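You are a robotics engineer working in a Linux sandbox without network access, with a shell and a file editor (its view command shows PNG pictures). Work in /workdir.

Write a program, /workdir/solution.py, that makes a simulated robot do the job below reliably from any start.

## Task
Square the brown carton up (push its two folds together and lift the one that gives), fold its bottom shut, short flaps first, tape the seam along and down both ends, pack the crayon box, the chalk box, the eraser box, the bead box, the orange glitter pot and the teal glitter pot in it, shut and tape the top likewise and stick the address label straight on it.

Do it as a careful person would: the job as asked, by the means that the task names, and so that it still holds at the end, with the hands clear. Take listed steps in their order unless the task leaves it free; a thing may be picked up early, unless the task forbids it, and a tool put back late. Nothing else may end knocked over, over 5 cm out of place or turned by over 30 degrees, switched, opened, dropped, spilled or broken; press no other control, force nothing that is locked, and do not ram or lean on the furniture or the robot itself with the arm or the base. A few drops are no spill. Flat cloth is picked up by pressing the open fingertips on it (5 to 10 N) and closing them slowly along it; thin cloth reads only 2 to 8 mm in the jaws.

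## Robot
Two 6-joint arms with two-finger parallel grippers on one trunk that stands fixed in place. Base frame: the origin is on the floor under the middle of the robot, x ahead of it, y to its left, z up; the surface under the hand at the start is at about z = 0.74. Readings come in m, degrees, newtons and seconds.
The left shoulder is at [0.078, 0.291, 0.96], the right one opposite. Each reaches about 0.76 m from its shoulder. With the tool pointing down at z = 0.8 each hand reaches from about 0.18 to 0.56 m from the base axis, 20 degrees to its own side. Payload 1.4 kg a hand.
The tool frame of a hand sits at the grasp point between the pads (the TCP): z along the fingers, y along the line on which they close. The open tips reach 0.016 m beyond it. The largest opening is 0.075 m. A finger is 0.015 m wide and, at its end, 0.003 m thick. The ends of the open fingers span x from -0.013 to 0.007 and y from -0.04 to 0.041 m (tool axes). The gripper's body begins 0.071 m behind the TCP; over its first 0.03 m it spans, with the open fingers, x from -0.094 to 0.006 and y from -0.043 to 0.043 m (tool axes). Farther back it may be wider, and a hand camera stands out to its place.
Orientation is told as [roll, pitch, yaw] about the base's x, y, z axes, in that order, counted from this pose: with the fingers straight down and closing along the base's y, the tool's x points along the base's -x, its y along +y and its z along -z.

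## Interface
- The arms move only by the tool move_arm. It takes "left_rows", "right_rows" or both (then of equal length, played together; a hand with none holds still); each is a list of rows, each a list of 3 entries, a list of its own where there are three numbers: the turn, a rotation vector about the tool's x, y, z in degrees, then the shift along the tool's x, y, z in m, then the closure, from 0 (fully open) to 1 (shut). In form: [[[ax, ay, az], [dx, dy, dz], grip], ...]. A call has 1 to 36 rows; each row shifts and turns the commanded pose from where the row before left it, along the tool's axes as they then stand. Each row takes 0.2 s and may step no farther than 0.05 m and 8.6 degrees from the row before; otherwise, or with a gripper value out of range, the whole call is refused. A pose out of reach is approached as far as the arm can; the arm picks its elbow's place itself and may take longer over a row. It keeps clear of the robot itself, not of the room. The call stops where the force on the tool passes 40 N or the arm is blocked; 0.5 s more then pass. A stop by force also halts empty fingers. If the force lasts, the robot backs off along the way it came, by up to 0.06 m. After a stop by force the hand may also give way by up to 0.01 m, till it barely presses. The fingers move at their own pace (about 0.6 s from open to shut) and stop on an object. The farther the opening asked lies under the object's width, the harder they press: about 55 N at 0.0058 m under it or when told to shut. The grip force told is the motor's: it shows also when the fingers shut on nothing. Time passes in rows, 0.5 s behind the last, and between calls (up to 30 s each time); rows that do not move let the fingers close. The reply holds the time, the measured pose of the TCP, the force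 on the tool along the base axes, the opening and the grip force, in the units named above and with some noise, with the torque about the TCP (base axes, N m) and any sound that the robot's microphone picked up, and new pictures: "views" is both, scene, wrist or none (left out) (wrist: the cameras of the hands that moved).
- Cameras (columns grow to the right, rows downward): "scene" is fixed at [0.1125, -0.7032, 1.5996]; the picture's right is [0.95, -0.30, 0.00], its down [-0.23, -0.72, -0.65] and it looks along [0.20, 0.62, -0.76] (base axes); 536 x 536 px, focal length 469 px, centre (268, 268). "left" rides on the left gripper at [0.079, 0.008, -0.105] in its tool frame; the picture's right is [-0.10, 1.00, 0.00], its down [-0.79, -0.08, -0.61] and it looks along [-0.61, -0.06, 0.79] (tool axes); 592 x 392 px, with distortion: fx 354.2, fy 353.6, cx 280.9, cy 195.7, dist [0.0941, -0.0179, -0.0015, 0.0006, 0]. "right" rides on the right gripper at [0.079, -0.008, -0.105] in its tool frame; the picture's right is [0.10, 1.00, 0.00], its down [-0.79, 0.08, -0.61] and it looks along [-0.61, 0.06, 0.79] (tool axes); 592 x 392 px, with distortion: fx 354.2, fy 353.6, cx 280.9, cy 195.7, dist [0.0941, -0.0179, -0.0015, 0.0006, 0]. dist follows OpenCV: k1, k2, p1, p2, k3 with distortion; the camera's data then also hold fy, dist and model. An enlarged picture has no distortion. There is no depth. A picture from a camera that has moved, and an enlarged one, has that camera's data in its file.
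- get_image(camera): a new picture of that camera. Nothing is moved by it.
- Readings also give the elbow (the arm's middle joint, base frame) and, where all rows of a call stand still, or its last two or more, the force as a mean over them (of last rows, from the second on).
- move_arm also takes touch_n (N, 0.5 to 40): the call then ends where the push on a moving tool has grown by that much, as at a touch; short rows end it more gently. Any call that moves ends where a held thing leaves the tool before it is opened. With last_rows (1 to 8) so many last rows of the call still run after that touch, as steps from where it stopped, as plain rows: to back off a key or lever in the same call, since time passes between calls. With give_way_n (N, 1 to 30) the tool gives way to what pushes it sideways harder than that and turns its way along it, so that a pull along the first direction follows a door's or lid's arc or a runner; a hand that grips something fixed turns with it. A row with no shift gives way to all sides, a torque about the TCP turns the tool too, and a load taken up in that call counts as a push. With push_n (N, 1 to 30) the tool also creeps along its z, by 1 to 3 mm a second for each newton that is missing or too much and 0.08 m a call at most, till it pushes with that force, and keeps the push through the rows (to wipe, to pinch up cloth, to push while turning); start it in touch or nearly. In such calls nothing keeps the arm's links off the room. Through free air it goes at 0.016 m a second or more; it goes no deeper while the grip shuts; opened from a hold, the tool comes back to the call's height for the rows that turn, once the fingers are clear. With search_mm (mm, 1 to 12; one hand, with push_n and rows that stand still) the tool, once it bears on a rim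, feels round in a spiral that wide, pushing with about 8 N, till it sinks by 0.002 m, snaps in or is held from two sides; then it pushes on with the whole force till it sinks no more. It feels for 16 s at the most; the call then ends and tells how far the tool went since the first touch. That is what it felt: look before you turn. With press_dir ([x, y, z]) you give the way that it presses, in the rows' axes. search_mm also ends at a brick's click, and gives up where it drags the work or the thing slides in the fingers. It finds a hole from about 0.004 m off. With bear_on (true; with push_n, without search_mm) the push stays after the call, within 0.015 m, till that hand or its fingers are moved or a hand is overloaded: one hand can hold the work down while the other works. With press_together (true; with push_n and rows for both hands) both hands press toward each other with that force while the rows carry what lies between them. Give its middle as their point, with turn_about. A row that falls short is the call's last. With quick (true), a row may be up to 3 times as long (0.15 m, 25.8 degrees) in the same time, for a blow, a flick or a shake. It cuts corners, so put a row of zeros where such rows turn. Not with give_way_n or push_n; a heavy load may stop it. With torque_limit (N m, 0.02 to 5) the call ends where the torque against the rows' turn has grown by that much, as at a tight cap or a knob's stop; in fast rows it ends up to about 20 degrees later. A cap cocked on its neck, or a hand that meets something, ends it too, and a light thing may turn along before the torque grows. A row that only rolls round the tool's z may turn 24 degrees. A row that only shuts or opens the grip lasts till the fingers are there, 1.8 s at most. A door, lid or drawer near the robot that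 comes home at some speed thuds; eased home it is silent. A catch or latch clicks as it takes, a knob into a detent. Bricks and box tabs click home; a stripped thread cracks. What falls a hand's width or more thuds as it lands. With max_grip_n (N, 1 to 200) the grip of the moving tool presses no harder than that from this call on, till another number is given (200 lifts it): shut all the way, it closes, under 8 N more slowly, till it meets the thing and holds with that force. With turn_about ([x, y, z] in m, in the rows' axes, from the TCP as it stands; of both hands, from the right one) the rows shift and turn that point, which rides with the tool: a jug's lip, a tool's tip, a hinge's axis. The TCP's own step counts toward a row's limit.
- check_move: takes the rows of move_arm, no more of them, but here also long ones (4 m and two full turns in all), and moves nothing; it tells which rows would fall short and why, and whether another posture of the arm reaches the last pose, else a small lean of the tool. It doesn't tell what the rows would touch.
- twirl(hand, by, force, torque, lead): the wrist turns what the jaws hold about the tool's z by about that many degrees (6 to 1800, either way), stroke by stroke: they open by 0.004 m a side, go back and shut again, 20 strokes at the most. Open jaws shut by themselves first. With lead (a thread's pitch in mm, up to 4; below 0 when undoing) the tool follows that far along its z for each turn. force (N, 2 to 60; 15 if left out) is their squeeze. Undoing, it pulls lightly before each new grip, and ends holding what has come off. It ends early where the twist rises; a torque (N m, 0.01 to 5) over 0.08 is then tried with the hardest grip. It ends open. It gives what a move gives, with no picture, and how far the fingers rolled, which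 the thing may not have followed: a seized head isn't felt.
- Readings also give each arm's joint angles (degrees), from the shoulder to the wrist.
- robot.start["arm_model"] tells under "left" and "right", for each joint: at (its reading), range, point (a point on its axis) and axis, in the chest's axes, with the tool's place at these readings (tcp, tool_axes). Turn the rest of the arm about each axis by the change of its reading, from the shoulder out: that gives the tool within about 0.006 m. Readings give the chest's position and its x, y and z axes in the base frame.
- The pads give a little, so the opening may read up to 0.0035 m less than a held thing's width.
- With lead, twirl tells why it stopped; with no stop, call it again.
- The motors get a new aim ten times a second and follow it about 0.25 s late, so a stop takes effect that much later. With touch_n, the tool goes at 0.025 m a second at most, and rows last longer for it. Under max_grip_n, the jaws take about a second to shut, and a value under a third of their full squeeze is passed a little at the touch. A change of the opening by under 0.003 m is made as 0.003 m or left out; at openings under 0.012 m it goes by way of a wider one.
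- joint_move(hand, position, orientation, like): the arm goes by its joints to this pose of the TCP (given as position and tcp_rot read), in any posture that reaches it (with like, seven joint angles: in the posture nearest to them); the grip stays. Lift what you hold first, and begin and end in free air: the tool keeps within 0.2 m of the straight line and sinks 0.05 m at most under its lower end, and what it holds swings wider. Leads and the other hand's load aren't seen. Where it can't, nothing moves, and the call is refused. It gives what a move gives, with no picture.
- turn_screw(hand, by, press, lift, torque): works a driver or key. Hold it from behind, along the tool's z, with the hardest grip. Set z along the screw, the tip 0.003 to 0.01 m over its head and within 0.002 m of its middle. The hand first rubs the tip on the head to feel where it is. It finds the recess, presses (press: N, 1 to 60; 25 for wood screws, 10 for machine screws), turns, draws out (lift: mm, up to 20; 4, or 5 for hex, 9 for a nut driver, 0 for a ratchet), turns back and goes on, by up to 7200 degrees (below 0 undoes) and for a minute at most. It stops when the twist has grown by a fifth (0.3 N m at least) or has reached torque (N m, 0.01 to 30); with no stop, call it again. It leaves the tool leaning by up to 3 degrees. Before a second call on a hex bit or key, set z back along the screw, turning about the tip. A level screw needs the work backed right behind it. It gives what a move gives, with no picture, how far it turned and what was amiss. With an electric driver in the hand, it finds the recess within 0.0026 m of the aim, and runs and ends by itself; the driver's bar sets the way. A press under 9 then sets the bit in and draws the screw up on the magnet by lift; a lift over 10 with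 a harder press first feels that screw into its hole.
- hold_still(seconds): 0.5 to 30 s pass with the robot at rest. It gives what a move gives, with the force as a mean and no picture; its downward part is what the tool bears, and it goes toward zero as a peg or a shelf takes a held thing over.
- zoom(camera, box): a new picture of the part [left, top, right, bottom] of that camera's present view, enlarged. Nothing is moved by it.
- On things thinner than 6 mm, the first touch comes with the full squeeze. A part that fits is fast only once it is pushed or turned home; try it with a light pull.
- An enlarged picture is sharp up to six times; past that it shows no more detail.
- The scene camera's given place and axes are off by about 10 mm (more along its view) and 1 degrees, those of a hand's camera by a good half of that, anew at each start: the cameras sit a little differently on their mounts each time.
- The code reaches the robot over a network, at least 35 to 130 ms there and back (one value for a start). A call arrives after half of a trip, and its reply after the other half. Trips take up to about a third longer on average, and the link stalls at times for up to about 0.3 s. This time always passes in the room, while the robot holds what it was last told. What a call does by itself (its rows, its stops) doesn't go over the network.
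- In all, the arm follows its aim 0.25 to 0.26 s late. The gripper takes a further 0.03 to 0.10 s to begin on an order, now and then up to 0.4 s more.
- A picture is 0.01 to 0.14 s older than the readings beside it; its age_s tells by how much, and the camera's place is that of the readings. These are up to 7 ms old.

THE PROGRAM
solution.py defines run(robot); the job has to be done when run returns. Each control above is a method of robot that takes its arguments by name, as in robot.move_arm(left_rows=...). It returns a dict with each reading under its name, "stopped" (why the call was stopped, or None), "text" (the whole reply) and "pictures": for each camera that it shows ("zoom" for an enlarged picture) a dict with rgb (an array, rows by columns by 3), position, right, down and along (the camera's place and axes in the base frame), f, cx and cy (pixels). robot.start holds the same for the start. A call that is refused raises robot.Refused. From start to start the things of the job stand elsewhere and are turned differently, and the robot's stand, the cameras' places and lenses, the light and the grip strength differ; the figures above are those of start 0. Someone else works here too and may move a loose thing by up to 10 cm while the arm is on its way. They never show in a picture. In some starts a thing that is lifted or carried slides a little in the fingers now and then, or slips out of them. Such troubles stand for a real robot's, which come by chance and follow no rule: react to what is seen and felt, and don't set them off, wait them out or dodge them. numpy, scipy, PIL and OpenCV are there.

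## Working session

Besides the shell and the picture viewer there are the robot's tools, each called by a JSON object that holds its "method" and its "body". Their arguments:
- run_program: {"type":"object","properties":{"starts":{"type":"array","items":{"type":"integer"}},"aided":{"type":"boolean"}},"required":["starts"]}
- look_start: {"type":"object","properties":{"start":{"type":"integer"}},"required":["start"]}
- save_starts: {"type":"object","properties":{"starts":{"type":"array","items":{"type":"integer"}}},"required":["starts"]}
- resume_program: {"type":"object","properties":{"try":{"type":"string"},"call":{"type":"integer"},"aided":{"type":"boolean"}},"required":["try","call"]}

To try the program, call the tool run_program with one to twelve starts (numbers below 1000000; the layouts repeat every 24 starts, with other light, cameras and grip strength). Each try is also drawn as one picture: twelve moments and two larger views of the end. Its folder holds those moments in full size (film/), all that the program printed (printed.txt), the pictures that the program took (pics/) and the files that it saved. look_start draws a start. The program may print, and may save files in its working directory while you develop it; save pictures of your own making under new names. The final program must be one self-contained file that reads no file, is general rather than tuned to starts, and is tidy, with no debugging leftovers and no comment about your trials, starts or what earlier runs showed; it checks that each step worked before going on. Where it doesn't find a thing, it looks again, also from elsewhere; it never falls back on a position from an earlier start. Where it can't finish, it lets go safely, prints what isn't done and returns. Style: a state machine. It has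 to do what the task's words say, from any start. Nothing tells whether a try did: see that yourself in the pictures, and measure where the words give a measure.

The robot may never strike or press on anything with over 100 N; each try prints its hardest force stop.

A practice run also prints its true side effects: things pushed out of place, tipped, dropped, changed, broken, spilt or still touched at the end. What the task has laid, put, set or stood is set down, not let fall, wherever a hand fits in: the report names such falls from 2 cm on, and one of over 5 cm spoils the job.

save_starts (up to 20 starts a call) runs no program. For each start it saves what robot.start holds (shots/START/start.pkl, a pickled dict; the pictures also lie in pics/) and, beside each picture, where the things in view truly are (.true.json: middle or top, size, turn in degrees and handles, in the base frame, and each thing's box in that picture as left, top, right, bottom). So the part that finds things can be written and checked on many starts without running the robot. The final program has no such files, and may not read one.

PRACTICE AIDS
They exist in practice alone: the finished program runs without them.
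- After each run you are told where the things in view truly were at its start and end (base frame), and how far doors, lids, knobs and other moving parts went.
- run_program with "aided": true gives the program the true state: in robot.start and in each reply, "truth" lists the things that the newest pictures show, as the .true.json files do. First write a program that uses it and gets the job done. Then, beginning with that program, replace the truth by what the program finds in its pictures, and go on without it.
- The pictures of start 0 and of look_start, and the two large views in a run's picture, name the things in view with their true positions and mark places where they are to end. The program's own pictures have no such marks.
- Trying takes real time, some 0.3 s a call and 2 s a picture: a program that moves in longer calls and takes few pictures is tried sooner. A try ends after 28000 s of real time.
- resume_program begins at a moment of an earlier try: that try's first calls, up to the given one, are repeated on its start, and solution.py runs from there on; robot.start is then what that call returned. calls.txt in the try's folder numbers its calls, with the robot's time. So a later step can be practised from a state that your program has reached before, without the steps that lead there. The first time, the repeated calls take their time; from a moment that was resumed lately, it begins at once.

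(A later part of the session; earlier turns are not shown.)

View /workdir/runs/162_start321/film.png

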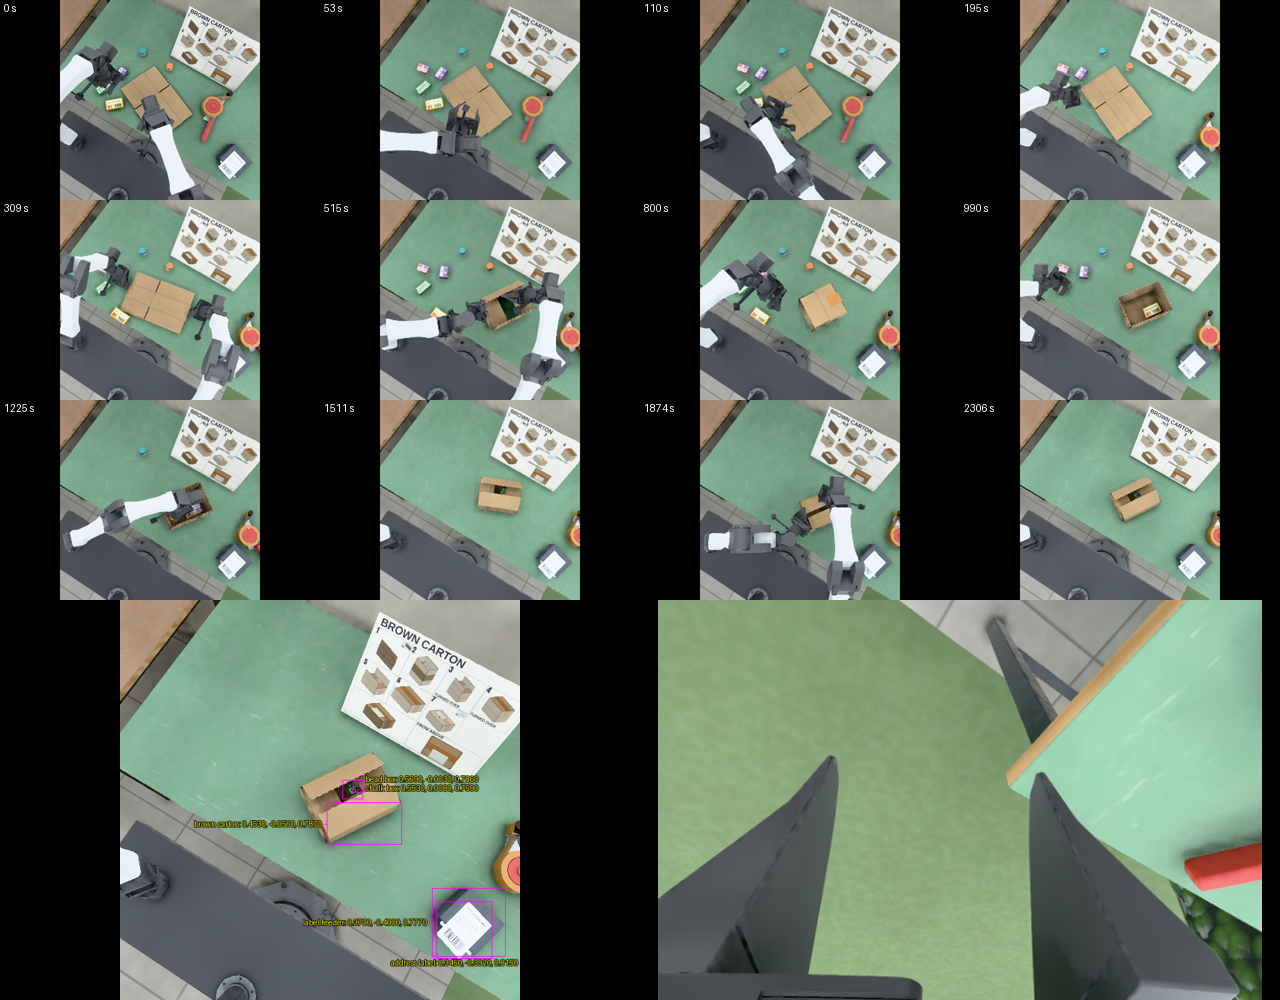

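```bash
cd /workdir && cat src/g7_see.py
```

```text
# ---------------------------------------------------------------- finding things
#
# A thing is found by painting its outline over a picture and moving it until it covers its own colours.

def tint(own, otherwise=0.3, background=is_table):
    """Evidence for a thing in each pixel: 1 for its own colour, -1 for the background's."""
    return lambda rgb: np.where(own(rgb), 1, np.where(background(rgb), -1, otherwise)).astype(np.float32)


def hued(hues, saturations, values=(45, 999)):
    return lambda rgb: coloured(rgb, hues, saturations, values)


def is_bright_green(rgb):
    return coloured(rgb, (105, 160), (.28, 1)) & (rgb[..., 1] - (rgb[..., 0] + rgb[..., 2]) / 2 > 41)


def is_orange(rgb):
    return coloured(rgb, (14, 35), (.57, 1), (150, 999)) | coloured(rgb, (14, 27), (.46, 1), (170, 999))


def is_yellow(rgb):
    return coloured(rgb, (41, 70), (.38, 1), (45, 999)) | coloured(rgb, (45, 62), (.3, 1), (160, 999))


def is_white(rgb):
    return coloured(rgb, (0, 360), (0, .2), (135, 999)) & ~is_table(rgb)


def drum(x, y, radius, low, high):
    return np.array([vec(x + radius * cos(a), y + radius * sin(a), z) for a in range(0, 360, 20) for z in (low, high)])


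def brick(low, high, frame=BASE):
    return corners_of(block(frame, low, high))


# A look has layers, each a tint and the convex parts that have it, the ways that the thing may be turned, and how it lies.
Look = namedtuple("Look", "layers yaws lying", defaults=[BASE])
COLOURS = {"crayon box": is_yellow, "chalk box": is_bright_green,
           "eraser box": hued((250, 285), (.2, 1)), "bead box": hued((318, 352), (.14, .6)),
           "orange glitter pot": is_orange, "teal glitter pot": hued((174, 196), (.38, 1))}
CARD_FACE = Pose(np.zeros(3), rot(Y, 25))
LOOKS = {name: Look([(tint(COLOURS[name]), [drum(0, 0, good.size[0] / 2, 0, good.size[2]) if is_round(good) else rim(good)])],
                    [0] if is_round(good) else range(0, 180, 10)) for name, good in GOODS.items()}
RED, HANDLE = tint(hued((348, 372), (.42, 1)), -.6), brick((-.153, -.028, .013), (-.028, -.006, .045))
LOOKS["gun"] = Look([(RED, [drum(.032, .009, .034, .052, .056), HANDLE])], range(0, 360, 8))
ROLL = drum(.032, .009, .053, .005, .053)
FALLEN_GUN = Look([(RED, [HANDLE]), (tint(hued((22, 48), (.5, 1)), -.6), [ROLL[ROLL[:, 1] < 0]])], range(0, 360, 8), ON_EDGE)
LOOKS["feeder"] = Look([(tint(hued((190, 260), (.08, .6), (10, 130)), 0), [brick((-.031, -.058, 0), (.083, .058, .072))]),
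                        (tint(is_white, -.6), [brick((*-LABEL / 2, .075), (*LABEL / 2, .075))])], range(0, 360, 10))
LOOKS["card"] = Look([(tint(is_white, .5), [brick((0, -.21, 0), (.003, .21, .297), CARD_FACE)])], range(-40, 41, 10))
BROWN = hued((14, 50), (.24, .9), (25, 999))
BOARD, LABELLED_BOARD = tint(BROWN, -.1, lambda rgb: is_table(rgb) | is_white(rgb)), tint(BROWN, 0)

Fit = namedtuple("Fit", "found own contrast seen")
UNSEEN = Fit(None, 0.0, 0.0, 0.0)


def merit(fit):
    return fit.own * fit.contrast


class View:
    """A picture redrawn round a point, as evidence for the layers of a look."""

    SIZE = 200

    def __init__(self, camera, middle, radius, tints):
        away = middle - camera.pose.p
        self.pose = Pose(camera.pose.p, axes(away, x=camera.pose.R[:, 0]))
        self.f = self.SIZE / 2 * np.sqrt(max(dot(away, away) / radius ** 2 - 1, .7))
        across = (np.arange(self.SIZE) - (self.SIZE - 1) / 2) / self.f
        spots = self.pose @ np.stack(np.broadcast_arrays(across, across[:, None], 1.0), -1)
        self.rgb, self.seen = camera.colours(spots)
        self.evidence = [test(self.rgb) * self.seen for test in tints]

    def project(self, points):
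        local = self.pose.local(points)
        return local[..., :2] * (self.f / np.maximum(local[..., 2:], .02)) + (self.SIZE - 1) / 2

    def masks(self, layers):
        picture = np.zeros((self.SIZE, self.SIZE), np.uint8)
        for number, parts in enumerate(layers, 1):
            for part in parts:
                cv2.fillConvexPoly(picture, cv2.convexHull((16 * self.project(part) + .5).astype(np.int32)), number, shift=4)
        return [(picture == number + 1).view(np.uint8) for number in range(len(layers))]

    def score(self, layers):
        return sum(cv2.mean(evidence, mask)[0] * cv2.countNonZero(mask)
                   for evidence, mask in zip(self.evidence, self.masks(layers)))

    def evidence_round(self, layers):
        """For the last layer: the evidence within its outline and round it, and how much of it is seen."""
        mask = self.masks(layers)[-1]
        ring = cv2.dilate(mask, np.ones((17, 17), np.uint8)) > cv2.dilate(mask, np.ones((5, 5), np.uint8))
        within = self.evidence[-1][(mask > 0) & self.seen]
        return within, self.evidence[-1][ring & self.seen], len(within) / max(mask.sum(), 1)


def judged(views, found, layers):
    within, ring, seen = zip(*(view.evidence_round(layers) for view in views))
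    within, ring = np.concatenate(within), np.concatenate(ring)
    if min(len(within), len(ring)) < 20:
        return UNSEEN
    return Fit(found, (within == 1).mean(), within.mean() - ring.mean(), sum(seen))


def search(score, spread, rounds=20):
    """The numbers with the highest score, sought at random in a cloud that narrows round the best ones."""
    random, size = np.random.default_rng(0), 12 + 4 * len(spread)
    weights = np.log(size // 4 + .5) - np.log(np.arange(1, size // 4 + 1))
    weights /= weights.sum()
    best, cloud = np.zeros(len(spread)), np.diag(np.square(spread) + 1e-14)
    for _ in range(rounds):
        steps = random.normal(size=(size, len(spread))) @ np.linalg.cholesky(cloud).T
        good = steps[np.argsort([-score(best + step) for step in steps])[:len(weights)]]
        best, cloud = best + weights @ good, .5 * cloud + .5 * good.T @ (good * weights[:, None])
    return best


def layers_at(look, place):
    return [[place @ part for part in parts] for _, parts in look.layers]


def views_of(cameras, points, margin, tints):
    middle = (points.min(0) + points.max(0)) / 2
    return [View(camera, middle, np.linalg.norm(points - middle, axis=1).max() + margin, tints) for camera in cameras]


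def locate(cameras, look, place, spread=.01, turns=(0,)):
    """Where a thing lies that is near a place, turned from it by about one of these angles."""
    anchor = place @ look.layers[0][1][0].mean(0)
    starts = [place.turned(rot(Z, turn), anchor) for turn in turns]
    points = np.vstack([part for start in starts for parts in layers_at(look, start) for part in parts])
    views = views_of(cameras, points, .01 + 2 * spread, [test for test, _ in look.layers])

    def score(place):
        return sum(view.score(layers_at(look, place)) for view in views)

    def varied(x):
        return start.turned(rot(Z, x[2]), anchor).shifted(vec(x[0], x[1], 0))

    start = max(starts, key=score)
    found = varied(search(lambda x: score(varied(x)), (spread, spread, 8.0 * (len(look.yaws) > 1))))
    return judged(views, found, layers_at(look, found))


def spot(camera, look):
    """The likeliest place of a thing anywhere in a picture."""
    test, part = look.layers[0][0], look.lying @ look.layers[0][1][0]
    anchor, step = part.mean(0), .002
    size = np.sqrt(part[:, :2].var(0).mean())
    points = grid((.1, -.75), (1.05, .75), step, TABLE + (part[:, 2].max() + anchor[2]) / 2)
    colours, seen = camera.colours(points)
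    own = cv2.resize(((test(colours) == 1) & seen).astype(np.float32), None, fx=.5, fy=.5, interpolation=cv2.INTER_AREA)
    points = points[:2 * own.shape[0]:2, :2 * own.shape[1]:2]
    density = cv2.GaussianBlur(own, (0, 0), .35 * size / step) - cv2.GaussianBlur(own, (0, 0), size / step)
    fits = []
    for _ in range(3):
        at = points[np.unravel_index(density.argmax(), density.shape)]
        density[np.linalg.norm(points - at, axis=-1) < 2 * size] = 0
        fit = locate([camera], look, level(*(at - anchor)[:2], TABLE, 0) @ look.lying, size / 3, look.yaws)
        fits.append(fit if fit is UNSEEN else locate([camera], look, fit.found, size / 6, (0, 90)[:1 + (len(look.yaws) == 18)]))
    return max(fits, key=lambda fit: merit(fit) * min(fit.seen / .4, 1))


def table_top(camera):
    """The corners of what a picture shows of the table. Each edge is where most rows of its green end."""
    points = grid((.1, -.9), (1.3, .9), .005, TABLE)
    colours, seen = camera.colours(points)
    green = is_table(colours) & seen
    shade = np.log((colours + 5) / np.median(colours[green & (inside(TABLE_MIDDLE, points) > 0)], 0))
    pieces, _ = ndimage.label(ndimage.binary_opening(green & (np.ptp(shade, axis=-1) < .16), iterations=3))
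    sizes = np.bincount(pieces.ravel())
    green = (pieces > 0) & (sizes[pieces] > sizes[1:].max() / 5)
    x, y = (np.where(green, points[..., k], np.nan) for k in range(2))
    x, y = x[:, green.any(0)], y[green.any(1)]
    (near, far), (right, left) = ((np.percentile(np.nanmin(side, k), 25), np.percentile(np.nanmax(side, k), 75))
                                  for k, side in enumerate((x, y)))
    return vec((near, right), (far, right), (far, left), (near, left))


def grounded(carton):
    return carton._replace(pose=carton.pose.shifted((TABLE - panel_corners(carton)[..., 2].min()) * Z))


def panel_corners(carton):
    return np.array([corners_of(panel) for panel in carton.panels])


def open_edges(carton, eye):
    """Points on the edges of the upper flaps and on the corners of the walls, their directions,
    which of them lie on a cut edge that shows the board's flutes, and which are in sight."""
    panels = carton.panels
    frames, halves = stack([panel.pose for panel in panels]), np.array([panel.half for panel in panels])
    along = np.linspace(-.85, .85, 6)
    spots = vec(*[(0, t, 1) for t in np.linspace(-.9, .9, 20)], *[(0, s, t) for s in (1, -1) for t in along])
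    points = frames.p[:8, None] + np.einsum("nij,nkj->nki", frames.R[:8], spots * halves[:8, None])
    directions = np.where(spots[:, 2:] == 1, frames.R[:8, None, :, 1], frames.R[:8, None, :, 2])
    points, directions = points.reshape(-1, 3), directions.reshape(-1, 3)
    start, end = (np.einsum("nji,nkj->nki", frames.R, p - frames.p[:, None]) for p in (points, eye[None]))
    part = start[..., :1] / (start[..., :1] - end[..., :1] + 1e-9)
    crossed = (np.abs(start + part * (end - start))[..., 1:] < halves[:, None, 1:]).all(-1)
    cut = np.outer(np.arange(8) > 3, spots[:, 2] == 1).ravel()
    return points, directions, cut, ~(crossed & (np.abs(start[..., 0]) > .005) & (part[..., 0] > 0)).any(0)


def locate_carton(cameras, carton, spread=.012, turn=6.0, shear=0.0, bend=(6.0,) * 4, board=BOARD):
    """The carton as it stands or lies, from a guess and how far its place, corner and upper flaps may be off."""
    views = views_of(cameras, panel_corners(carton).reshape(-1, 3), .015 + 2 * spread, [board])
    slopes = [np.dstack(np.gradient(cv2.GaussianBlur(np.log(view.rgb.sum(-1) + 30), (0, 0), .9))[::-1]) * view.seen[..., None]
              for view in views]
    spreads = vec(spread, spread, turn, shear, *bend)

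    def varied(x):
        pose = carton.pose.turned(rot(Z, x[2]), carton.pose.p).shifted(vec(x[0], x[1], 0))
        corner = np.clip(carton.corner + np.clip(x[3], -55, 55), 2, 178)
        return grounded(Carton(pose, corner, tuple(np.clip(carton.upper + x[4:], -40, 100).round(2)), carton.lower))

    def score(x, sharp=0.0):
        guess = varied(x)
        total = sum(view.score([panel_corners(guess)]) for view in views) - 12 * np.sum(np.log1p((x / (spreads + 1e-6)) ** 2 / 2))
        for view, slope in zip(views, slopes) if sharp else ():
            points, directions, cut, shown = open_edges(guess, view.pose.p)
            pixels = view.project(points)
            along = unit(view.project(points + .01 * directions) - pixels)
            there = cv2.remap(slope, pixels[None].astype(np.float32), None, cv2.INTER_LINEAR)[0]
            step, flutes = np.abs(dot(there, along[:, ::-1] * vec(-1, 1))), np.abs(dot(there, along)) * cut
            total += sharp * (np.minimum(step / .06, 1) + 1.5 * np.minimum(flutes / .04, 1)) @ shown
        return total

    x = search(score, spreads, 16)
    for _ in range(3):
        before = x
        for side in np.argsort(bend)[::-1][:np.count_nonzero(bend)]:
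            changes = [change for change in np.arange(-25, 101, 2.5) - carton.upper[side] if abs(change) <= 4 * bend[side]]
            x = max((x + (change - x[4 + side]) * np.eye(8)[4 + side] for change in changes), key=lambda x: score(x, 6))
        settled = np.abs(x - before).max() < 12
        fine = np.minimum(spreads, vec(.002, .002, 1, 1.5, 3, 3, 3, 3) * (1 if settled else 4))
        x = x + search(lambda step: score(x + step, 6), fine, 12)
        if settled:
            break
    rivals = [varied(x)] + [varied(x)._replace(upper=SHUT)] * (min(bend) > 20)
    return max((judged(views, rival, [panel_corners(rival)]) for rival in rivals), key=merit)


def across_the_seam(camera, carton, points):
    """Colours at points of the carton's seam (middle row) and on bare board to both sides, and which are seen."""
    return camera.colours(carton.pose @ (points + vec(-.052, 0, .052)[:, None, None] * Y))


def tape_on_lid(camera, carton):
    """The part of the seam that shows tape, which from above is less blue than the board."""
    points = vec(*[(x, y, HINGE_HEIGHT[LEFT] + SKIN) for x in np.linspace(-.095, .095, 20) for y in (-.006, .006)])
    colours, seen = across_the_seam(camera, carton, points)
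    blue = colours[..., 2] / (colours[..., 0] + 1)
    beside = np.where(seen, blue, 9)[::2].min(0)
    seen = seen[1] & (beside < 9)
    return (blue[1] < beside - .05)[seen].mean() if seen.mean() > .3 else np.nan


def tape_on_end(camera, carton, end):
    """The same for an end wall, where the tape has another hue than the board, or gleams."""
    points = vec(*[(end * END, y, HINGE_HEIGHT[LEFT] - z) for y in np.linspace(-.012, .012, 5) for z in (.023, .027, .031)])
    colours, seen = across_the_seam(camera, carton, points)
    shades, seen = np.log(colours + 5), seen.all(0)
    red, green, blue = (shades[1] - shades[::2].mean(0)).T
    unlike = np.abs(green - red) / .05 + np.abs(blue - red) / .2 + red.clip(0) / .15
    return (unlike > 1.5)[seen].mean() if seen.mean() > .3 else np.nan


def is_sure(fit, seen=.5):
    return fit.own > .2 and fit.contrast > .8 and fit.seen > seen


def outline_of(name, place):
    """The block that the arms keep away from."""
    if name in GOODS:
        return solid(GOODS[name], place)
    return {"gun": block(place, (-.155, -.065, 0), (.155, .065, .06)), "feeder": block(place, (-.057, -.066, 0), (.091, .066, .08)),
            "card": block(place @ CARD_FACE, (0, -.21, 0), (.15, .21, .3))}[name]


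class Eyes:
    """Knows where the things lie, and looks for them again when asked."""

    LOOKOUTS = (("left", .45, .35), ("right", .45, -.35), ("left", .6, .15), ("right", .6, -.1), ("left", .35, .1))

    def __init__(self, body):
        self.body, self.places = body, {}

    def on_table(self, points):
        """How far points lie within the table's edges."""
        return inside(self.body.table, points)

    def note(self, name, place):
        self.places[name], self.body.things[name] = place, outline_of(name, place)
        return place

    def unmistakable(self, name, camera):
        """The picture for finding one of the goods, with the carton and the gun's roll of tape marked as unseen."""
        carton, gun = self.body.things.get("carton"), self.places.get("gun")
        if name not in GOODS:
            return camera
        camera = camera.placed(camera.pose)
        camera.clear = camera.clear.copy()
        for points in ([panel_corners(carton).reshape(-1, 3)] if isinstance(carton, Carton) else []) + (
                [gun @ drum(.032, .009, .066, 0, .06)] if gun else []):
            if camera.pose.local(points)[:, 2].min() > .03:
                cv2.fillConvexPoly(camera.clear, cv2.convexHull(camera.project(points).astype(np.int32)), 0)
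        return camera

    def overviews(self):
        """Pictures of the table: from the scene camera, and then from hands that are free to look round."""
        body = self.body
        body.park(*body.idle)
        camera = body.overview()
        if body.table is TABLE_MIDDLE:
            body.table = table_top(camera)
        yield camera.confine(body.table)
        for hand, x, y in self.LOOKOUTS:
            if hand in body.idle:
                camera = body.view(hand, vec(x, y, TABLE), .4)
                body.park(hand)
                yield camera.confine(body.table)

    def seek(self, *names):
        """Look for things all over the table; give the names of those that were not found."""
        missing = list(names)
        for camera in self.overviews():
            for name in list(missing):
                fit = spot(self.unmistakable(name, camera), LOOKS[name]); seen(name, fit, [camera])
                if name == "gun" and fit.own < .72:
                    fit = max(fit, spot(camera, FALLEN_GUN), key=lambda fit: merit(fit) * (fit.seen > .4)); seen(name, fit, [camera])
                if is_sure(fit, .25 if name == "card" else .4):
                    self.note(name, fit.found)
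                    missing.remove(name)
            if not missing:
                break
        return missing

    def find(self, name):
        if self.seek(name):
            raise Trouble(f"the {name} is not to be seen")
        return self.places[name]

    def confirm(self, name, hand):
        """Whether a hand's camera, or else the scene camera, shows the thing about where it was; notes just where."""
        was, cameras = self.places[name], [self.body.picture(hand)]
        if name in GOODS:
            cameras.append(self.unmistakable(name, self.body.look(was.p, .12)))
        fit = locate(cameras, LOOKS[name] if is_flat(was) else FALLEN_GUN, was, .006); seen(name, fit, cameras)
        if is_sure(fit, .2):
            return near(self.note(name, fit.found), was, .012, 8)
        self.find(name)
        return False

    def gone(self, name, hand):
        """Whether bare table shows where one of the goods has just been seen."""
        layers = layers_at(LOOKS[name], self.places[name])
        cameras = [self.body.picture(hand), self.unmistakable(name, self.body.look(self.places[name].p, .12))]
        views = views_of(cameras, layers[0][0], .01, [LOOKS[name].layers[0][0]])
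        within = np.concatenate([view.evidence_round(layers)[0] for view in views]); log("   gone?", len(within), np.round((within == -1).sum() / max(len(within), 1), 2))
        return (within == -1).sum() > .35 * len(within) + 50

    def flat(self, guess=None):
        """The frame of the flat carton: near a guess, or anywhere on the table."""
        body = self.body
        flat = guess and flat_from_edges([body.look(guess.p, .28)], guess)
        for camera in () if flat else self.overviews():
            flat = spot_flat(camera)
            close = flat and (body.look(flat.p, .28) if near(camera.pose, body.scene.pose, .1, 10) else camera)
            flat = flat and facing_of_flat(close, flat)
            flat = flat and (flat_from_edges([close], flat) or flat)
            if flat:
                break
        if not flat:
            raise Trouble("the flat carton is not to be seen")
        body.things["carton"] = moved(FLAT, flat); seen("flat", flat, [])
        return flat

    def glance(self, guess, hand, **doubt):
        """The carton as the scene camera and a hand's camera show it just now; the guess if they do not."""
        cameras = [self.body.picture(hand), self.body.look(guess.pose.p + .03 * Z, .26)]
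        fit = locate_carton(cameras, guess, spread=.011, turn=4, **doubt); seen("carton", fit, cameras, guess, doubt)
        self.body.things["carton"] = fit.found if fit.own > .6 and fit.contrast > 1.2 else guess
        return self.body.things["carton"]

    def carton(self, guesses, views=1, **doubt):
        """The carton as it is now, from the best of these guesses and at least so many views; None if it is like none."""
        body, guess = self.body, guesses[0]
        points = panel_corners(guess).reshape(-1, 3)
        body.things["carton"] = guess
        body.unblock(points)
        cameras = [body.look(points.mean(0), .26)]
        for hand in [None] + body.idle[::-1]:
            if hand:
                cameras.append(body.view(hand, guess.pose.p, .38, guess.pose.R @ vec(-SIDE[hand], 0, 1)))
                body.park(hand)
            if len(cameras) < min(views, 1 + len(body.idle)):
                continue
            fit = max((locate_carton(cameras, other, **doubt) for other in guesses), key=merit); seen("carton", fit, cameras, guess, doubt)
            if fit.own > .62 and fit.contrast > 1.35 and fit.seen > .55:
                body.things["carton"] = fit.found
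                return fit.found
        return None

    def tape_missing(self, carton):
        """Whether the seam or an end wall is seen to lack tape."""
        body = self.body
        lid, ends = tape_on_lid(body.look(carton.pose.p + .04 * Z, .15), carton), []
        for hand, end in zip(HANDS, (-1, 1)):
            camera = body.view(hand, carton.pose @ vec(end * END, 0, .025), .24, carton.pose.R @ vec(end, 0, .5)); keep(camera, "tape_" + hand); dump(camera, "tape_" + hand, carton=carton)
            lid = np.fmax(lid, tape_on_lid(camera, carton)) if hand == "left" else lid
            ends.append(tape_on_end(camera, carton, end))
            body.park(hand)
        log("  tape seen", np.round([lid, *ends], 2))
        return (vec(lid, *ends) < (.92, .4, .4)).any()

    def in_carton(self, name, carton):
        """Whether the left hand's camera, from right over the carton, shows one of the goods in it."""
        good = GOODS[name]
        top = FLOOR + good.goes_to[2] + good.size[2]
        camera = self.body.view("left", carton.pose @ vec(good.goes_to[0] / 2, 0, top), .3, keen=1800); keep(camera, "in_" + name); dump(camera, "in_" + name, carton=carton)
        colours, seen = camera.colours(carton.pose @ grid((-.1, -.07), (.1, .07), .003, top))
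        own = COLOURS[name](colours) | (name == "chalk box") & is_table(colours); log("   in carton", ndimage.binary_opening(own & seen, np.ones((2, 2))).sum(), seen.mean().round(2), ints(1000 * carton.pose.local(camera.pose.p)))
        return ndimage.binary_opening(own & seen, np.ones((2, 2))).sum() > 14

    def label(self, place, slope=0.0):
        """The fit of the label near its place on the lid, sloping down to it by this much; None if it is not there."""
        sheet = brick((-LABEL[0], -LABEL[1] / 2, 0), (0, LABEL[1] / 2, 0), Pose(LABEL[0] / 2 * X, rot(Y, slope)))
        cameras = [self.body.look(place.p, .15)]
        for last in (False, True):
            if last:
                cameras.append(self.body.view("left", place.p, .3))
            fit = locate(cameras, Look([(tint(is_white, -.6), [sheet])], (0, 180)), place, .012); seen("label", fit, cameras, place)
            if fit.own > .5 and fit.seen > (.3 if last else .55):
                return fit
        return None

    def posture(self, guess):
        """The carton as it stands while it is being turned over. Its outline is the same either way up."""
        body = self.body
        body.park(*HANDS)
        cameras = [body.look(guess.pose.p, .32)]
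        for hand in HANDS:
            cameras.append(body.view(hand, guess.pose.p, .42, vec(-.5, SIDE[hand], .8)))
            body.park(hand)
        for spread, turn in ((.02, 8), (.06, 25)):
            fits = [locate_carton(cameras, carton, spread, turn, bend=(0,) * 4) for carton in postures(guess)[:2]]; [seen("carton", fit, cameras, guess, {}) for fit in fits]
            fit = max(fits, key=merit)
            if fit.own > .85 and fit.contrast > 1.4 and abs(merit(fits[0]) - merit(fits[1])) > .15:
                upright = fit is fits[0] and guess.upper != SHUT and not tape_on_lid(cameras[0], fit.found) > .85; log("  tape on lid", tape_on_lid(cameras[0], fit.found))
                body.things["carton"] = postures(fit.found)[2] if upright else fit.found
                return body.things["carton"]
        raise Trouble("the carton is not as expected")
```

```bash
cd /workdir && head -3 runs/162_start321/calls.txt | cut -c1-200; awk '$1>=745 && $1<=952' runs/162_start321/calls.txt | cut -c1-60 | awk '{printf "%s:%s:%s ", $1,$2,substr($3,1,6)}'; echo; ls runs/162_start321/pics | grep png | grep -E '^1[0-9]{3}' | tr '\n' ' '
```

```text
1 0.9 s move_arm
2 1.7 s joint_move
3 3.9 s move_arm
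745:1412.7:s 746:1413.9:s 747:1420.5:s 748:1421.5:s 749:1421.6:s 750:1421.7:s 751:1433.2:s 752:1437.2:s 753:1438.2:s 754:1439.2:s 755:1440.2:s 756:1440.3:s 757:1440.4:s 758:1447.4:s 759:1449.8:s 760:1458.0:s 761:1458.8:s 762:1459.9:s 763:1460.0:s 764:1461.1:s 765:1462.1:s 766:1463.1:s 767:1464.1:s 768:1465.3:s 769:1466.3:s 770:1467.7:s 771:1469.5:s 772:1469.6:s 773:1475.5:s 774:1477.5:s 775:1478.3:s 776:1479.8:s 777:1480.7:s 778:1485.4:s 779:1486.2:s 780:1489.2:s 781:1489.3:s 782:1494.8:s 783:1495.9:s 784:1496.0:s 785:1501.6:s 786:1505.5:s 787:1506.6:s 788:1506.7:s 789:1510.5:s 790:1527.0:s 791:1528.0:s 792:1533.8:s 793:1534.8:s 794:1535.8:s 795:1536.8:s 796:1538.3:s 797:1540.0:s 798:1540.8:s 799:1542.2:s 800:1543.7:s 801:1545.3:s 802:1546.8:s 803:1548.6:s 804:1548.7:s 805:1558.0:s 806:1559.0:s 807:1560.0:s 808:1561.0:s 809:1568.7:s 810:1569.7:s 811:1571.1:s 812:1572.5:s 813:1573.3:s 814:1574.4:s 815:1575.4:s 816:1576.4:s 817:1578.2:s 818:1578.3:s 819:1585.5:s 820:1586.5:s 821:1587.6:s 822:1588.6:s 823:1593.1:s 824:1594.1:s 825:1595.1:s 826:1596.1:s 827:1597.6:s 828:1598.7:s 829:1599.7:s 830:1600.5:s 831:1601.9:s 832:1602.0:s 833:1612.6:s 834:1613.6:s 835:1614.6:s 836:1615.6:s 837:1619.2:s 838:1620.2:s 839:1621.4:s 840:1621.5:s 841:1621.6:s 842:1635.0:s 843:1636.0:s 844:1637.0:s 845:1638.0:s 846:1639.2:s 847:1641.6:s 848:1642.8:s 849:1644.2:s 850:1652.2:s 851:1653.2:s 852:1654.2:s 853:1655.2:s 854:1655.2:s 855:1655.4:s 856:1666.6:s 857:1673.4:s 858:1674.4:s 859:1675.4:s 860:1676.4:s 861:1676.5:s 862:1676.6:s 863:1684.0:s 864:1686.4:s 865:1692.5:s 866:1692.5:s 867:1692.7:s 868:1692.8:s 869:1692.9:s 870:1696.0:s 871:1697.0:s 872:1697.1:s 873:1700.0:s 874:1706.5:s 875:1707.6:s 876:1707.7:s 877:1714.0:s 878:1716.2:s 879:1717.0:s 880:1718.5:s 881:1723.6:s 882:1723.7:s 883:1729.8:s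 884:1731.0:s 885:1731.0:s 886:1737.1:s 887:1741.3:s 888:1742.4:s 889:1742.5:s 890:1746.5:s 891:1764.5:s 892:1765.5:s 893:1766.5:s 894:1767.5:s 895:1773.3:s 896:1774.3:s 897:1775.3:s 898:1776.5:s 899:1778.1:s 900:1779.7:s 901:1780.5:s 902:1781.9:s 903:1783.2:s 904:1784.4:s 905:1785.6:s 906:1787.4:s 907:1787.5:s 908:1799.9:s 909:1800.9:s 910:1801.9:s 911:1808.3:s 912:1809.3:s 913:1810.4:s 914:1811.4:s 915:1812.8:s 916:1814.2:s 917:1815.0:s 918:1816.0:s 919:1817.0:s 920:1818.0:s 921:1819.8:s 922:1819.9:s 923:1826.5:s 924:1827.5:s 925:1828.5:s 926:1829.5:s 927:1834.2:s 928:1835.6:s 929:1836.4:s 930:1837.2:s 931:1838.0:s 932:1839.4:s 933:1839.5:s 934:1851.4:s 935:1852.4:s 936:1853.4:s 937:1857.5:s 938:1858.2:s 939:1859.5:s 940:1859.6:s 941:1859.7:s 942:1873.9:s 943:1874.9:s 944:1875.9:s 945:1877.1:s 946:1879.5:s 947:1880.7:s 948:1881.9:s 949:1892.9:s 950:1893.9:s 951:1894.9:s 952:1896.0:s 
1003_left.png 1004_zoom.png 1017_left.png 1018_zoom.png 1023_left.png 1024_zoom.png 1028_zoom.png 1029_zoom.png 1030_zoom.png 1031_zoom.png 1034_right.png 1038_right.png 1044_zoom.png 1047_right.png 1052_left.png 1070_zoom.png 1091_zoom.png 1092_zoom.png 1110_zoom.png 1111_zoom.png 1124_zoom.png 1125_zoom.png 1128_zoom.png 1129_zoom.png 1130_zoom.png 1131_zoom.png 1134_left.png 1138_right.png 1142_left.png 1146_right.png 1151_left.png 1155_zoom.png 1156_zoom.png 1157_zoom.png 1158_zoom.png 1159_zoom.png 1162_left.png 1166_right.png 1170_left.png 1174_right.png 1178_left.png 1182_zoom.png 1183_zoom.png 1184_zoom.png 1185_zoom.png 1186_zoom.png 1189_left.png 1193_right.png 1197_left.png 1201_right.png 1205_left.png 
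```

```bash
cd /workdir && P=runs/162_start321/pics; awk '$1>=640 && $1<=800' runs/162_start321/calls.txt | awk '{printf "%s:%d:%s ", $1,$2,substr($4,1,4)}'; echo; ls $P | grep png | sort -n | awk -F_ '$1>=690 && $1<=960' | tr '\n' ' '; cat $P/1138_right.json | head -c 600; cat dev/mont.py
```

```text
640:1203:move 641:1204:move 642:1205:move 643:1206:move 644:1208:move 645:1217:move 646:1218:move 647:1219:move 648:1220:move 649:1221:move 650:1224:move 651:1225:move 652:1227:move 653:1228:move 654:1229:move 655:1233:move 656:1238:move 657:1239:hold 658:1239:get_ 659:1245:move 660:1245:zoom 661:1253:move 662:1253:get_ 663:1253:zoom 664:1257:move 665:1258:move 666:1258:get_ 667:1258:zoom 668:1259:move 669:1260:move 670:1261:move 671:1262:move 672:1263:move 673:1264:move 674:1265:move 675:1267:move 676:1268:move 677:1269:move 678:1279:move 679:1279:move 680:1280:move 681:1281:move 682:1282:move 683:1286:move 684:1287:move 685:1288:move 686:1289:move 687:1290:move 688:1292:move 689:1295:move 690:1300:move 691:1301:hold 692:1301:get_ 693:1308:move 694:1308:zoom 695:1312:join 696:1317:move 697:1318:move 698:1319:move 699:1320:move 700:1323:move 701:1328:move 702:1334:move 703:1334:zoom 704:1343:move 705:1344:move 706:1345:move 707:1346:move 708:1347:move 709:1349:move 710:1350:move 711:1351:move 712:1352:move 713:1352:move 714:1353:move 715:1358:move 716:1359:move 717:1360:move 718:1360:get_ 719:1360:zoom 720:1366:move 721:1368:move 722:1372:move 723:1373:move 724:1374:move 725:1375:move 726:1376:move 727:1377:move 728:1378:move 729:1379:move 730:1379:move 731:1381:move 732:1381:get_ 733:1381:zoom 734:1388:move 735:1390:move 736:1391:move 737:1393:move 738:1393:get_ 739:1393:zoom 740:1405:move 741:1407:move 742:1408:move 743:1409:move 744:1411:move 745:1412:move 746:1413:move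 747:1420:move 748:1421:move 749:1421:get_ 750:1421:zoom 751:1433:move 752:1437:move 753:1438:move 754:1439:move 755:1440:move 756:1440:get_ 757:1440:zoom 758:1447:move 759:1449:move 760:1458:move 761:1458:move 762:1459:move 763:1460:get_ 764:1461:move 765:1462:move 766:1463:move 767:1464:move 768:1465:move 769:1466:move 770:1467:move 771:1469:move 772:1469:zoom 773:1475:move 774:1477:move 775:1478:move 776:1479:move 777:1480:join 778:1485:move 779:1486:join 780:1489:move 781:1489:zoom 782:1494:move 783:1495:hold 784:1496:get_ 785:1501:move 786:1505:move 787:1506:hold 788:1506:get_ 789:1510:move 790:1527:move 791:1528:move 792:1533:move 793:1534:move 794:1535:move 795:1536:move 796:1538:move 797:1540:move 798:1540:move 799:1542:move 800:1543:move 
690_zoom.png 714_left.png 716_zoom.png 718_left.png 719_zoom.png 722_left.png 723_zoom.png 749_left.png 751_zoom.png 760_zoom.png 776_left.png 777_zoom.png 790_left.png 791_zoom.png 796_left.png 797_zoom.png 807_left.png 808_zoom.png 815_left.png 816_zoom.png 822_right.png 831_zoom.png 840_zoom.png 843_right.png 847_left.png 864_zoom.png 878_zoom.png 893_zoom.png 901_left.png 902_zoom.png 915_left.png 916_zoom.png 922_left.png 923_zoom.png 928_zoom.png 929_zoom.png 930_zoom.png 931_zoom.png 934_right.png 938_right.png 944_zoom.png 947_right.png 951_left.png {"position": [0.3229, -0.3115, 1.1159], "right": [0.8926, -0.3584, 0.2736], "down": [-0.4064, -0.9023, 0.1441], "along": [0.1952, -0.2398, -0.9511], "f": 354.2, "cx": 280.9, "cy": 195.7, "fy": 353.6, "dist": [0.0941, -0.0179, -0.0015, 0.0006, 0], "model": "radial", "age_s": 0.111}import sys,glob,os
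from PIL import Image, ImageDraw
# usage: mont.py out cols scale files...
out,cols,sc=sys.argv[1],int(sys.argv[2]),float(sys.argv[3])
fs=sys.argv[4:]
ims=[Image.open(f).convert('RGB') for f in fs]
w=int(max(i.width for i in ims)*sc);h=int(max(i.height for i in ims)*sc)
W=Image.new('RGB',(w*min(cols,len(ims)),h*((len(ims)+cols-1)//cols)))
d=ImageDraw.Draw(W)
for k,(i,f) in enumerate(zip(ims,fs)):
    W.paste(i.resize((int(i.width*sc),int(i.height*sc)),Image.LANCZOS),((k%cols)*w,(k//cols)*h))
    d.text(((k%cols)*w+3,(k//cols)*h+2),os.path.basename(f)[:-4],fill=(255,255,0))
W.save(out)
```

```bash
cd /workdir && cat src/g3_tape.py
```

```text
# ---------------------------------------------------------------- the tape gun
#
# The gun's frame: x toward its nose, z up from the plate that it lies on. To tape, the hand must hold the
# handle with its camera toward the nose, which the wrist only manages once the gun has been laid askew.

ROLLER, ROLLER_RADIUS = vec(.143, -.05, .029), .012
GUN_BALLS = vec((.137, -.051, .014, .014), (.137, -.051, .042, .014), (.105, -.035, .028, .028), (.032, .009, .028, .056),
                (-.06, -.017, .029, .016), (-.1, -.017, .029, .016), (-.142, -.017, .029, .016))
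GUN_FEET = vec((-.03, -.02, 0), (.05, .03, 0), (.06, -.04, 0))
LEG = .042
ON_EDGE = Pose(vec(0, 0, .05), rot(Y, -21) @ rot(X, -90))
LEANING = BASE.turned(rot(X, -20), vec(0, .062, 0))


def gun_grip(tilt, turn=0, back=0.0):
    return tip_at(vec(-.055 - back, -.017, .005), rot(Y, -tilt) @ rot(Z, turn) @ DOWN)


def edge_grip(tilt, turn):
    """A grip for a gun that has fallen and stands on its roll and the end of its handle."""
    return tip_at(vec(-.06, -.002, .029), rot(X, 90) @ rot(Y, -tilt) @ rot(Z, turn) @ DOWN)


REVERSED = gun_grip(10, 180)


def is_flat(gun):
    return gun.R[2, 2] > .7


def laying(grip):
    """The hand's pose for laying the gun flat. From the side it can only lay it nearly so."""
    return grip if abs(grip.R[2, 1]) < .7 else LEANING @ grip


def gun_room(gun, obstacles):
    return min((distance_to(box, gun @ GUN_BALLS[:, :3]) - GUN_BALLS[:, 3]).min() for box in obstacles)


def grip_rooms(body, places, grips, obstacles=()):
    """For each place of the gun, the least room that the hand has for taking it in these grips."""
    return body.easiest("right", [[(place @ grip).shifted(up * Z) for grip in grips for up in (0, .07)] for place in places],
                        obstacles, width=.05)


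def grip_for(body, gun, wanted):
    """The wanted grip if there is room for it, or else the best one for the gun as it lies."""
    if is_flat(gun):
        options = [(wanted, -40)] * (wanted is not None) + [
            (gun_grip(tilt, turn, back), .01 * tilt + turn / 6 + 1000 * back)
            for tilt in (10, 16, 22, 28, 40) for turn in (0, 180) for back in (0, .03, .06)]
    else:
        options = [(edge_grip(tilt, turn), .1 * abs(tilt)) for tilt in (-20, -10, 0, 10, 20) for turn in (0, 180)]
    tall = [box for box in body.hulls(but="gun") if box.half.min() > .007]
    rooms = [grip_rooms(body, [gun], [grip], tall) for grip, _ in options]
    best = np.argmin([crowding(room, 8) + cost for room, (_, cost) in zip(rooms, options)]); log("  gun grip", best, round(options[best][1], 2), ints(rooms[0]), ints(rooms[best]))
    return options[best][0]


def gun_rest(body, held, wanted, obstacles, on_table):
    """A free place where the gun can be laid down as it is held and, if there is one, taken up in the wanted grip."""
    places = [level(x, y, TABLE, yaw) for x in np.arange(.21, .6, .015) for y in np.arange(-.63, -.1, .015)
              for yaw in (*range(-100, -20, 5), *range(20, 111, 5))]
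    places, grips = [place for place in places if on_table(place @ GUN_FEET).min() > .005], [laying(held), wanted]
    for grip in grips:
        rooms = grip_rooms(body, places, [grip])
        places = [place for place, room in zip(places, rooms) if room > min(6, rooms.max() - 3)]
    balls = np.array([place @ GUN_BALLS[:, :3] for place in places])
    gaps = np.min([(distance_to(box, balls) - GUN_BALLS[:, 3]).min(1) for box in obstacles], 0)
    rooms = grip_rooms(body, places, grips, obstacles)
    footing = np.array([min(on_table(place @ GUN_FEET).min(), .04) for place in places])
    best = np.argmax(np.minimum(1000 * gaps, 30) + np.minimum(rooms, 20) + 250 * footing - 30 * ((gaps < .008) | (rooms < 6)))
    log("  gun rest", places[best].p, round(places[best].yaw), round(1000 * gaps[best]), round(rooms[best]), round(1000 * footing[best]))
    return places[best]


def over_gun(body, gun, grip):
    body.approach("right", (gun @ grip).shifted(.07 * Z), closure(.05), 0)


def holds_gun(body, flat=True):
    return abs(body.right.width - (.021 if flat else .03)) < .007


def take_gun(body, gun, grip):
    """From above the gun, take it up; tell whether the jaws hold its handle."""
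    pose, arm = gun @ grip, body.right
    body.move(right=pose.shifted(.025 * Z))
    body.settle("right")
    body.move(right=pose, speed=.05)
    body.settle("right", tries=1)
    body.move(right=[1, 1, 1, 1], max_grip_n=200); arms("gun", ["right"])
    if not holds_gun(body, is_flat(gun)):
        body.move(right=[closure(.05)] * 3 + [pose.shifted(.07 * Z)])
        return False
    del body.things["gun"]
    arm.carry(arm.pose.inverse() @ gun, GUN_BALLS, 4.3, vec(.02, 0, .028))
    body.move(right=pose.shifted(.07 * Z), speed=.08)
    return holds_gun(body, is_flat(gun))


def lay_gun(body, gun):
    arm = body.right
    pose = gun.shifted(.004 * Z) @ laying(arm.held.inverse())
    body.travel("right", pose.shifted(.07 * Z))
    body.move(right=pose.shifted(.012 * Z), speed=.1)
    body.settle("right")
    body.move(right=pose, speed=.022)
    arm.carry()
    out = drawn_back(pose, .045 * (pose.R[2, 2] > -.5))
    body.move(right=[pose] + [closure(arm.width + .018)] * 3 + [out, out.shifted(.07 * Z)], speed=.1)


class Taping:
    """The gun's way over a shut carton. In the seam's frame x runs from the far end to the near end and z is
    the height over the lid; the gun leans into the way that it goes."""

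    def __init__(self, body, carton):
        self.body, self.arm = body, body.right
        self.seam = carton.pose @ level(0, 0, HINGE_HEIGHT[LEFT] + SKIN, 180)
        self.trim = np.zeros(3)
        self.arm.presses_at = self.arm.held @ ROLLER

    def pose(self, x, z, lean):
        R = np.column_stack([-sin(lean) * X - cos(lean) * Z, sin(lean) * Z - cos(lean) * X, Y])
        return self.seam @ Pose(vec(x, 0, z) + self.trim - R @ ROLLER, R) @ self.arm.held.inverse()

    @property
    def roller(self):
        return self.seam.local(self.arm.pose @ self.arm.presses_at)

    def roll(self, x, z, lean, push_x=0.0, push_z=0.0):
        """Go to a place, pressing. What the soft arm falls short of it across the push is added next time."""
        push = vec(push_x, 0, push_z)
        self.body.move(right=(self.pose(x, z, lean), self.seam.R @ push), speed=.05)
        short = vec(x, 0, z) - self.roller
        self.trim = np.clip(self.trim + .6 * (short - dot(short, unit(push)) * unit(push)), -.025, .025)
        log("  #%d" % self.body.robot.calls, ints(vec(1000 * x, 1000 * z, lean, push_x, push_z)), ints(1000 * self.roller), "trim", ints(1000 * self.trim))
        if .005 - END < self.roller[0] < END - .02 and self.roller[2] < -.005:
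            raise Trouble("the carton has given way to the gun")

    def begin(self):
        """Up the far wall, over its edge and on until the roller holds both flaps.

        The soft arm springs ahead from the edge. So the push turns downward as soon as the roller is up on it."""
        wall = -END - ROLLER_RADIUS
        self.body.approach("right", self.pose(wall - .03, -LEG, -15), None, 0)
        self.body.move(right=self.pose(wall - .014, -LEG, -15), speed=.05)
        self.body.settle("right")
        self.trim[2], self.body.heard = .008, ""
        self.roll(wall, -LEG, -15, 3)
        wall = self.roller[0]
        for z in (-LEG, -.031, -.022, -.015):
            self.roll(wall, z, -15, 5)
        if "rip" not in self.body.heard:
            raise Trouble("the tape does not unwind")
        climbed = rounded = 0
        while True:
            x, _, z = self.roller
            wall = x if z < -.004 else wall
            if x > wall + .014:
                break
            if climbed + rounded > 24:
                raise Trouble("the roller does not get over the edge")
            if x < wall + .0095:
                self.roll(wall, min(.003 * climbed - .011, z + .012, .024), -15, max(.4 * climbed - 2, 2))
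                climbed += 1
            else:
                self.trim[::2] = 0
                self.roll(x + .003, max(z, .004), -15, min(2 + .6 * rounded, 6), -1 - .2 * rounded)
                rounded += 1
        self.trim[::2] = 0
        for x in np.linspace(max(x - .008, wall + .02), -.02, 5):
            self.roll(x, ROLLER_RADIUS, 25 + 250 * x, 0, -6)
            if self.roller[2] < -.005:
                raise Trouble("the roller has not got over the edge")

    def finish(self):
        """Along the seam, over the near edge and down the wall, ever harder until tape is heard to unwind there.

        Then tip the blade into the tape."""
        for x in (.01, .045, .075, END - .01):
            self.roll(x, ROLLER_RADIUS, 25 + 250 * x, 0, -6)
        top = self.roller[2]
        for _ in range(12):
            x, _, z = self.roller
            if z < top - ROLLER_RADIUS - .005:
                break
            round_edge = np.degrees(np.arccos(np.clip(1 - (top - z - .002) / ROLLER_RADIUS, 0, 1)))
            ahead = min(round_edge + 20, 90)
            self.roll(x + .007 * cos(ahead), z - .007 * sin(ahead), 52, -3 * sin(round_edge), -3 * cos(round_edge))
        wall, self.trim[0] = self.roller[0], 0
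        self.roll(wall, min(-.015, self.roller[2]), 52, -9)
        if self.roller[2] > -LEG / 2:
            self.body.heard = ""
        for push in (9, 12, 15):
            for z in (-.03, -LEG):
                self.roll(wall, z, 52, -push)
            if "rip" in self.body.heard:
                break
        for lean in (38, 25):
            self.roll(wall, -LEG, lean, -7)
        self.body.move(right=[(self.pose(wall + .035, -.04, 25), FREE), self.pose(wall + .04, .05, 25)], speed=.08)

    def hold_down(self, carton):
        """Move the left hand from the seam to the left flap, to hold the carton against the gun.

        The more the near end is turned toward the left arm, the nearer to it that arm must press to stay out of the way."""
        ways = stack([self.pose(*key) for key in ((-.02, .012, 20), (.04, .012, 35), (.09, .012, 48), (.12, .01, 52), (.12, -LEG, 52),
                                                  (.16, .05, 25))])
        along = np.clip(-.008 * (carton.pose.yaw + 35), 0, .05)
        put_finger(self.body, "left", [self.seam @ vec(along, -.06, .002)], carton, 18, self.arm.angles(ways))
```

```bash
cd /workdir && P=runs/162_start321/pics; ls $P | grep png | sort -n | tr '\n' ' ' | cut -c1-1500; echo; grep -c "get_image\|zoom" runs/162_start321/calls.txt; ls $P | grep -c png; paste <(grep "get_image\|zoom" runs/162_start321/calls.txt | awk '{print $1,$2,$4}') <(ls $P | grep png | grep -v ^000 | sort -n) | awk '$1>=520 && $1<=860' | awk '{printf "%s(%d)=%s ", $1,$2,$4}'
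```

```text
000_left.png 000_right.png 000_scene.png 007_zoom.png 008_zoom.png 009_zoom.png 010_zoom.png 011_zoom.png 012_zoom.png 013_zoom.png 014_zoom.png 015_zoom.png 019_left.png 023_left.png 026_left.png 030_left.png 034_left.png 037_left.png 041_left.png 045_left.png 049_left.png 052_left.png 056_left.png 062_right.png 065_right.png 069_right.png 072_right.png 076_right.png 079_right.png 083_right.png 086_right.png 090_right.png 093_right.png 097_right.png 100_zoom.png 101_zoom.png 102_zoom.png 103_zoom.png 104_zoom.png 105_zoom.png 106_zoom.png 107_zoom.png 108_zoom.png 109_zoom.png 110_zoom.png 111_zoom.png 118_right.png 136_right.png 140_left.png 141_zoom.png 143_left.png 144_zoom.png 169_left.png 170_zoom.png 175_left.png 176_zoom.png 201_zoom.png 223_zoom.png 226_zoom.png 241_zoom.png 250_zoom.png 266_zoom.png 280_zoom.png 295_left.png 296_zoom.png 309_left.png 310_zoom.png 316_left.png 317_zoom.png 331_left.png 332_zoom.png 339_left.png 340_zoom.png 347_right.png 357_zoom.png 408_right.png 412_zoom.png 413_zoom.png 416_left.png 421_right.png 423_zoom.png 426_left.png 430_right.png 459_zoom.png 463_left.png 467_right.png 481_zoom.png 484_left.png 488_right.png 492_left.png 493_zoom.png 495_zoom.png 496_zoom.png 497_zoom.png 498_zoom.png 500_left.png 501_zoom.png 506_left.png 507_zoom.png 528_left.png 530_zoom.png 532_left.png 533_zoom.png 538_left.png 539_zoom.png 551_left.png 552_zoom.png 556_left.png 557_zoom.png 581_left.png 583_zoom.png 585_left.png 586_zoom.png 588_zoom.p

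230
233
529(1023)=581_left.png 531(1030)=583_zoom.png 533(1036)=585_left.png 534(1036)=586_zoom.png 536(1041)=588_zoom.png 537(1041)=589_zoom.png 538(1041)=590_zoom.png 539(1041)=591_zoom.png 541(1044)=594_left.png 542(1044)=595_zoom.png 544(1050)=597_left.png 545(1050)=598_zoom.png 568(1086)=621_left.png 570(1093)=623_zoom.png 572(1099)=626_left.png 573(1100)=627_zoom.png 577(1106)=631_left.png 578(1106)=632_zoom.png 600(1143)=654_left.png 602(1149)=656_zoom.png 604(1157)=658_left.png 605(1157)=659_zoom.png 610(1165)=665_left.png 611(1165)=666_zoom.png 629(1191)=684_left.png 630(1192)=685_zoom.png 634(1198)=689_left.png 635(1198)=690_zoom.png 658(1239)=714_left.png 660(1245)=716_zoom.png 662(1253)=718_left.png 663(1253)=719_zoom.png 666(1258)=722_left.png 667(1258)=723_zoom.png 692(1301)=749_left.png 694(1308)=751_zoom.png 703(1334)=760_zoom.png 718(1360)=776_left.png 719(1360)=777_zoom.png 732(1381)=790_left.png 733(1381)=791_zoom.png 738(1393)=796_left.png 739(1393)=797_zoom.png 749(1421)=807_left.png 750(1421)=808_zoom.png 756(1440)=815_left.png 757(1440)=816_zoom.png 763(1460)=822_right.png 772(1469)=831_zoom.png 781(1489)=840_zoom.png 784(1496)=843_right.png 788(1506)=847_left.png 804(1548)=864_zoom.png 818(1578)=878_zoom.png 832(1602)=893_zoom.png 840(1621)=901_left.png 841(1621)=902_zoom.png 854(1655)=915_left.png 855(1655)=916_zoom.png 
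```

```bash
cd /workdir && P=runs/162_start321/pics; python3 dev/mont.py tmp/m.png 4 .6 $P/{714_left,718_left,722_left,749_left,751_zoom,822_right,831_zoom,840_zoom,934_right,1138_right,1146_right,1131_zoom}.png
```

```text
(no output)
```

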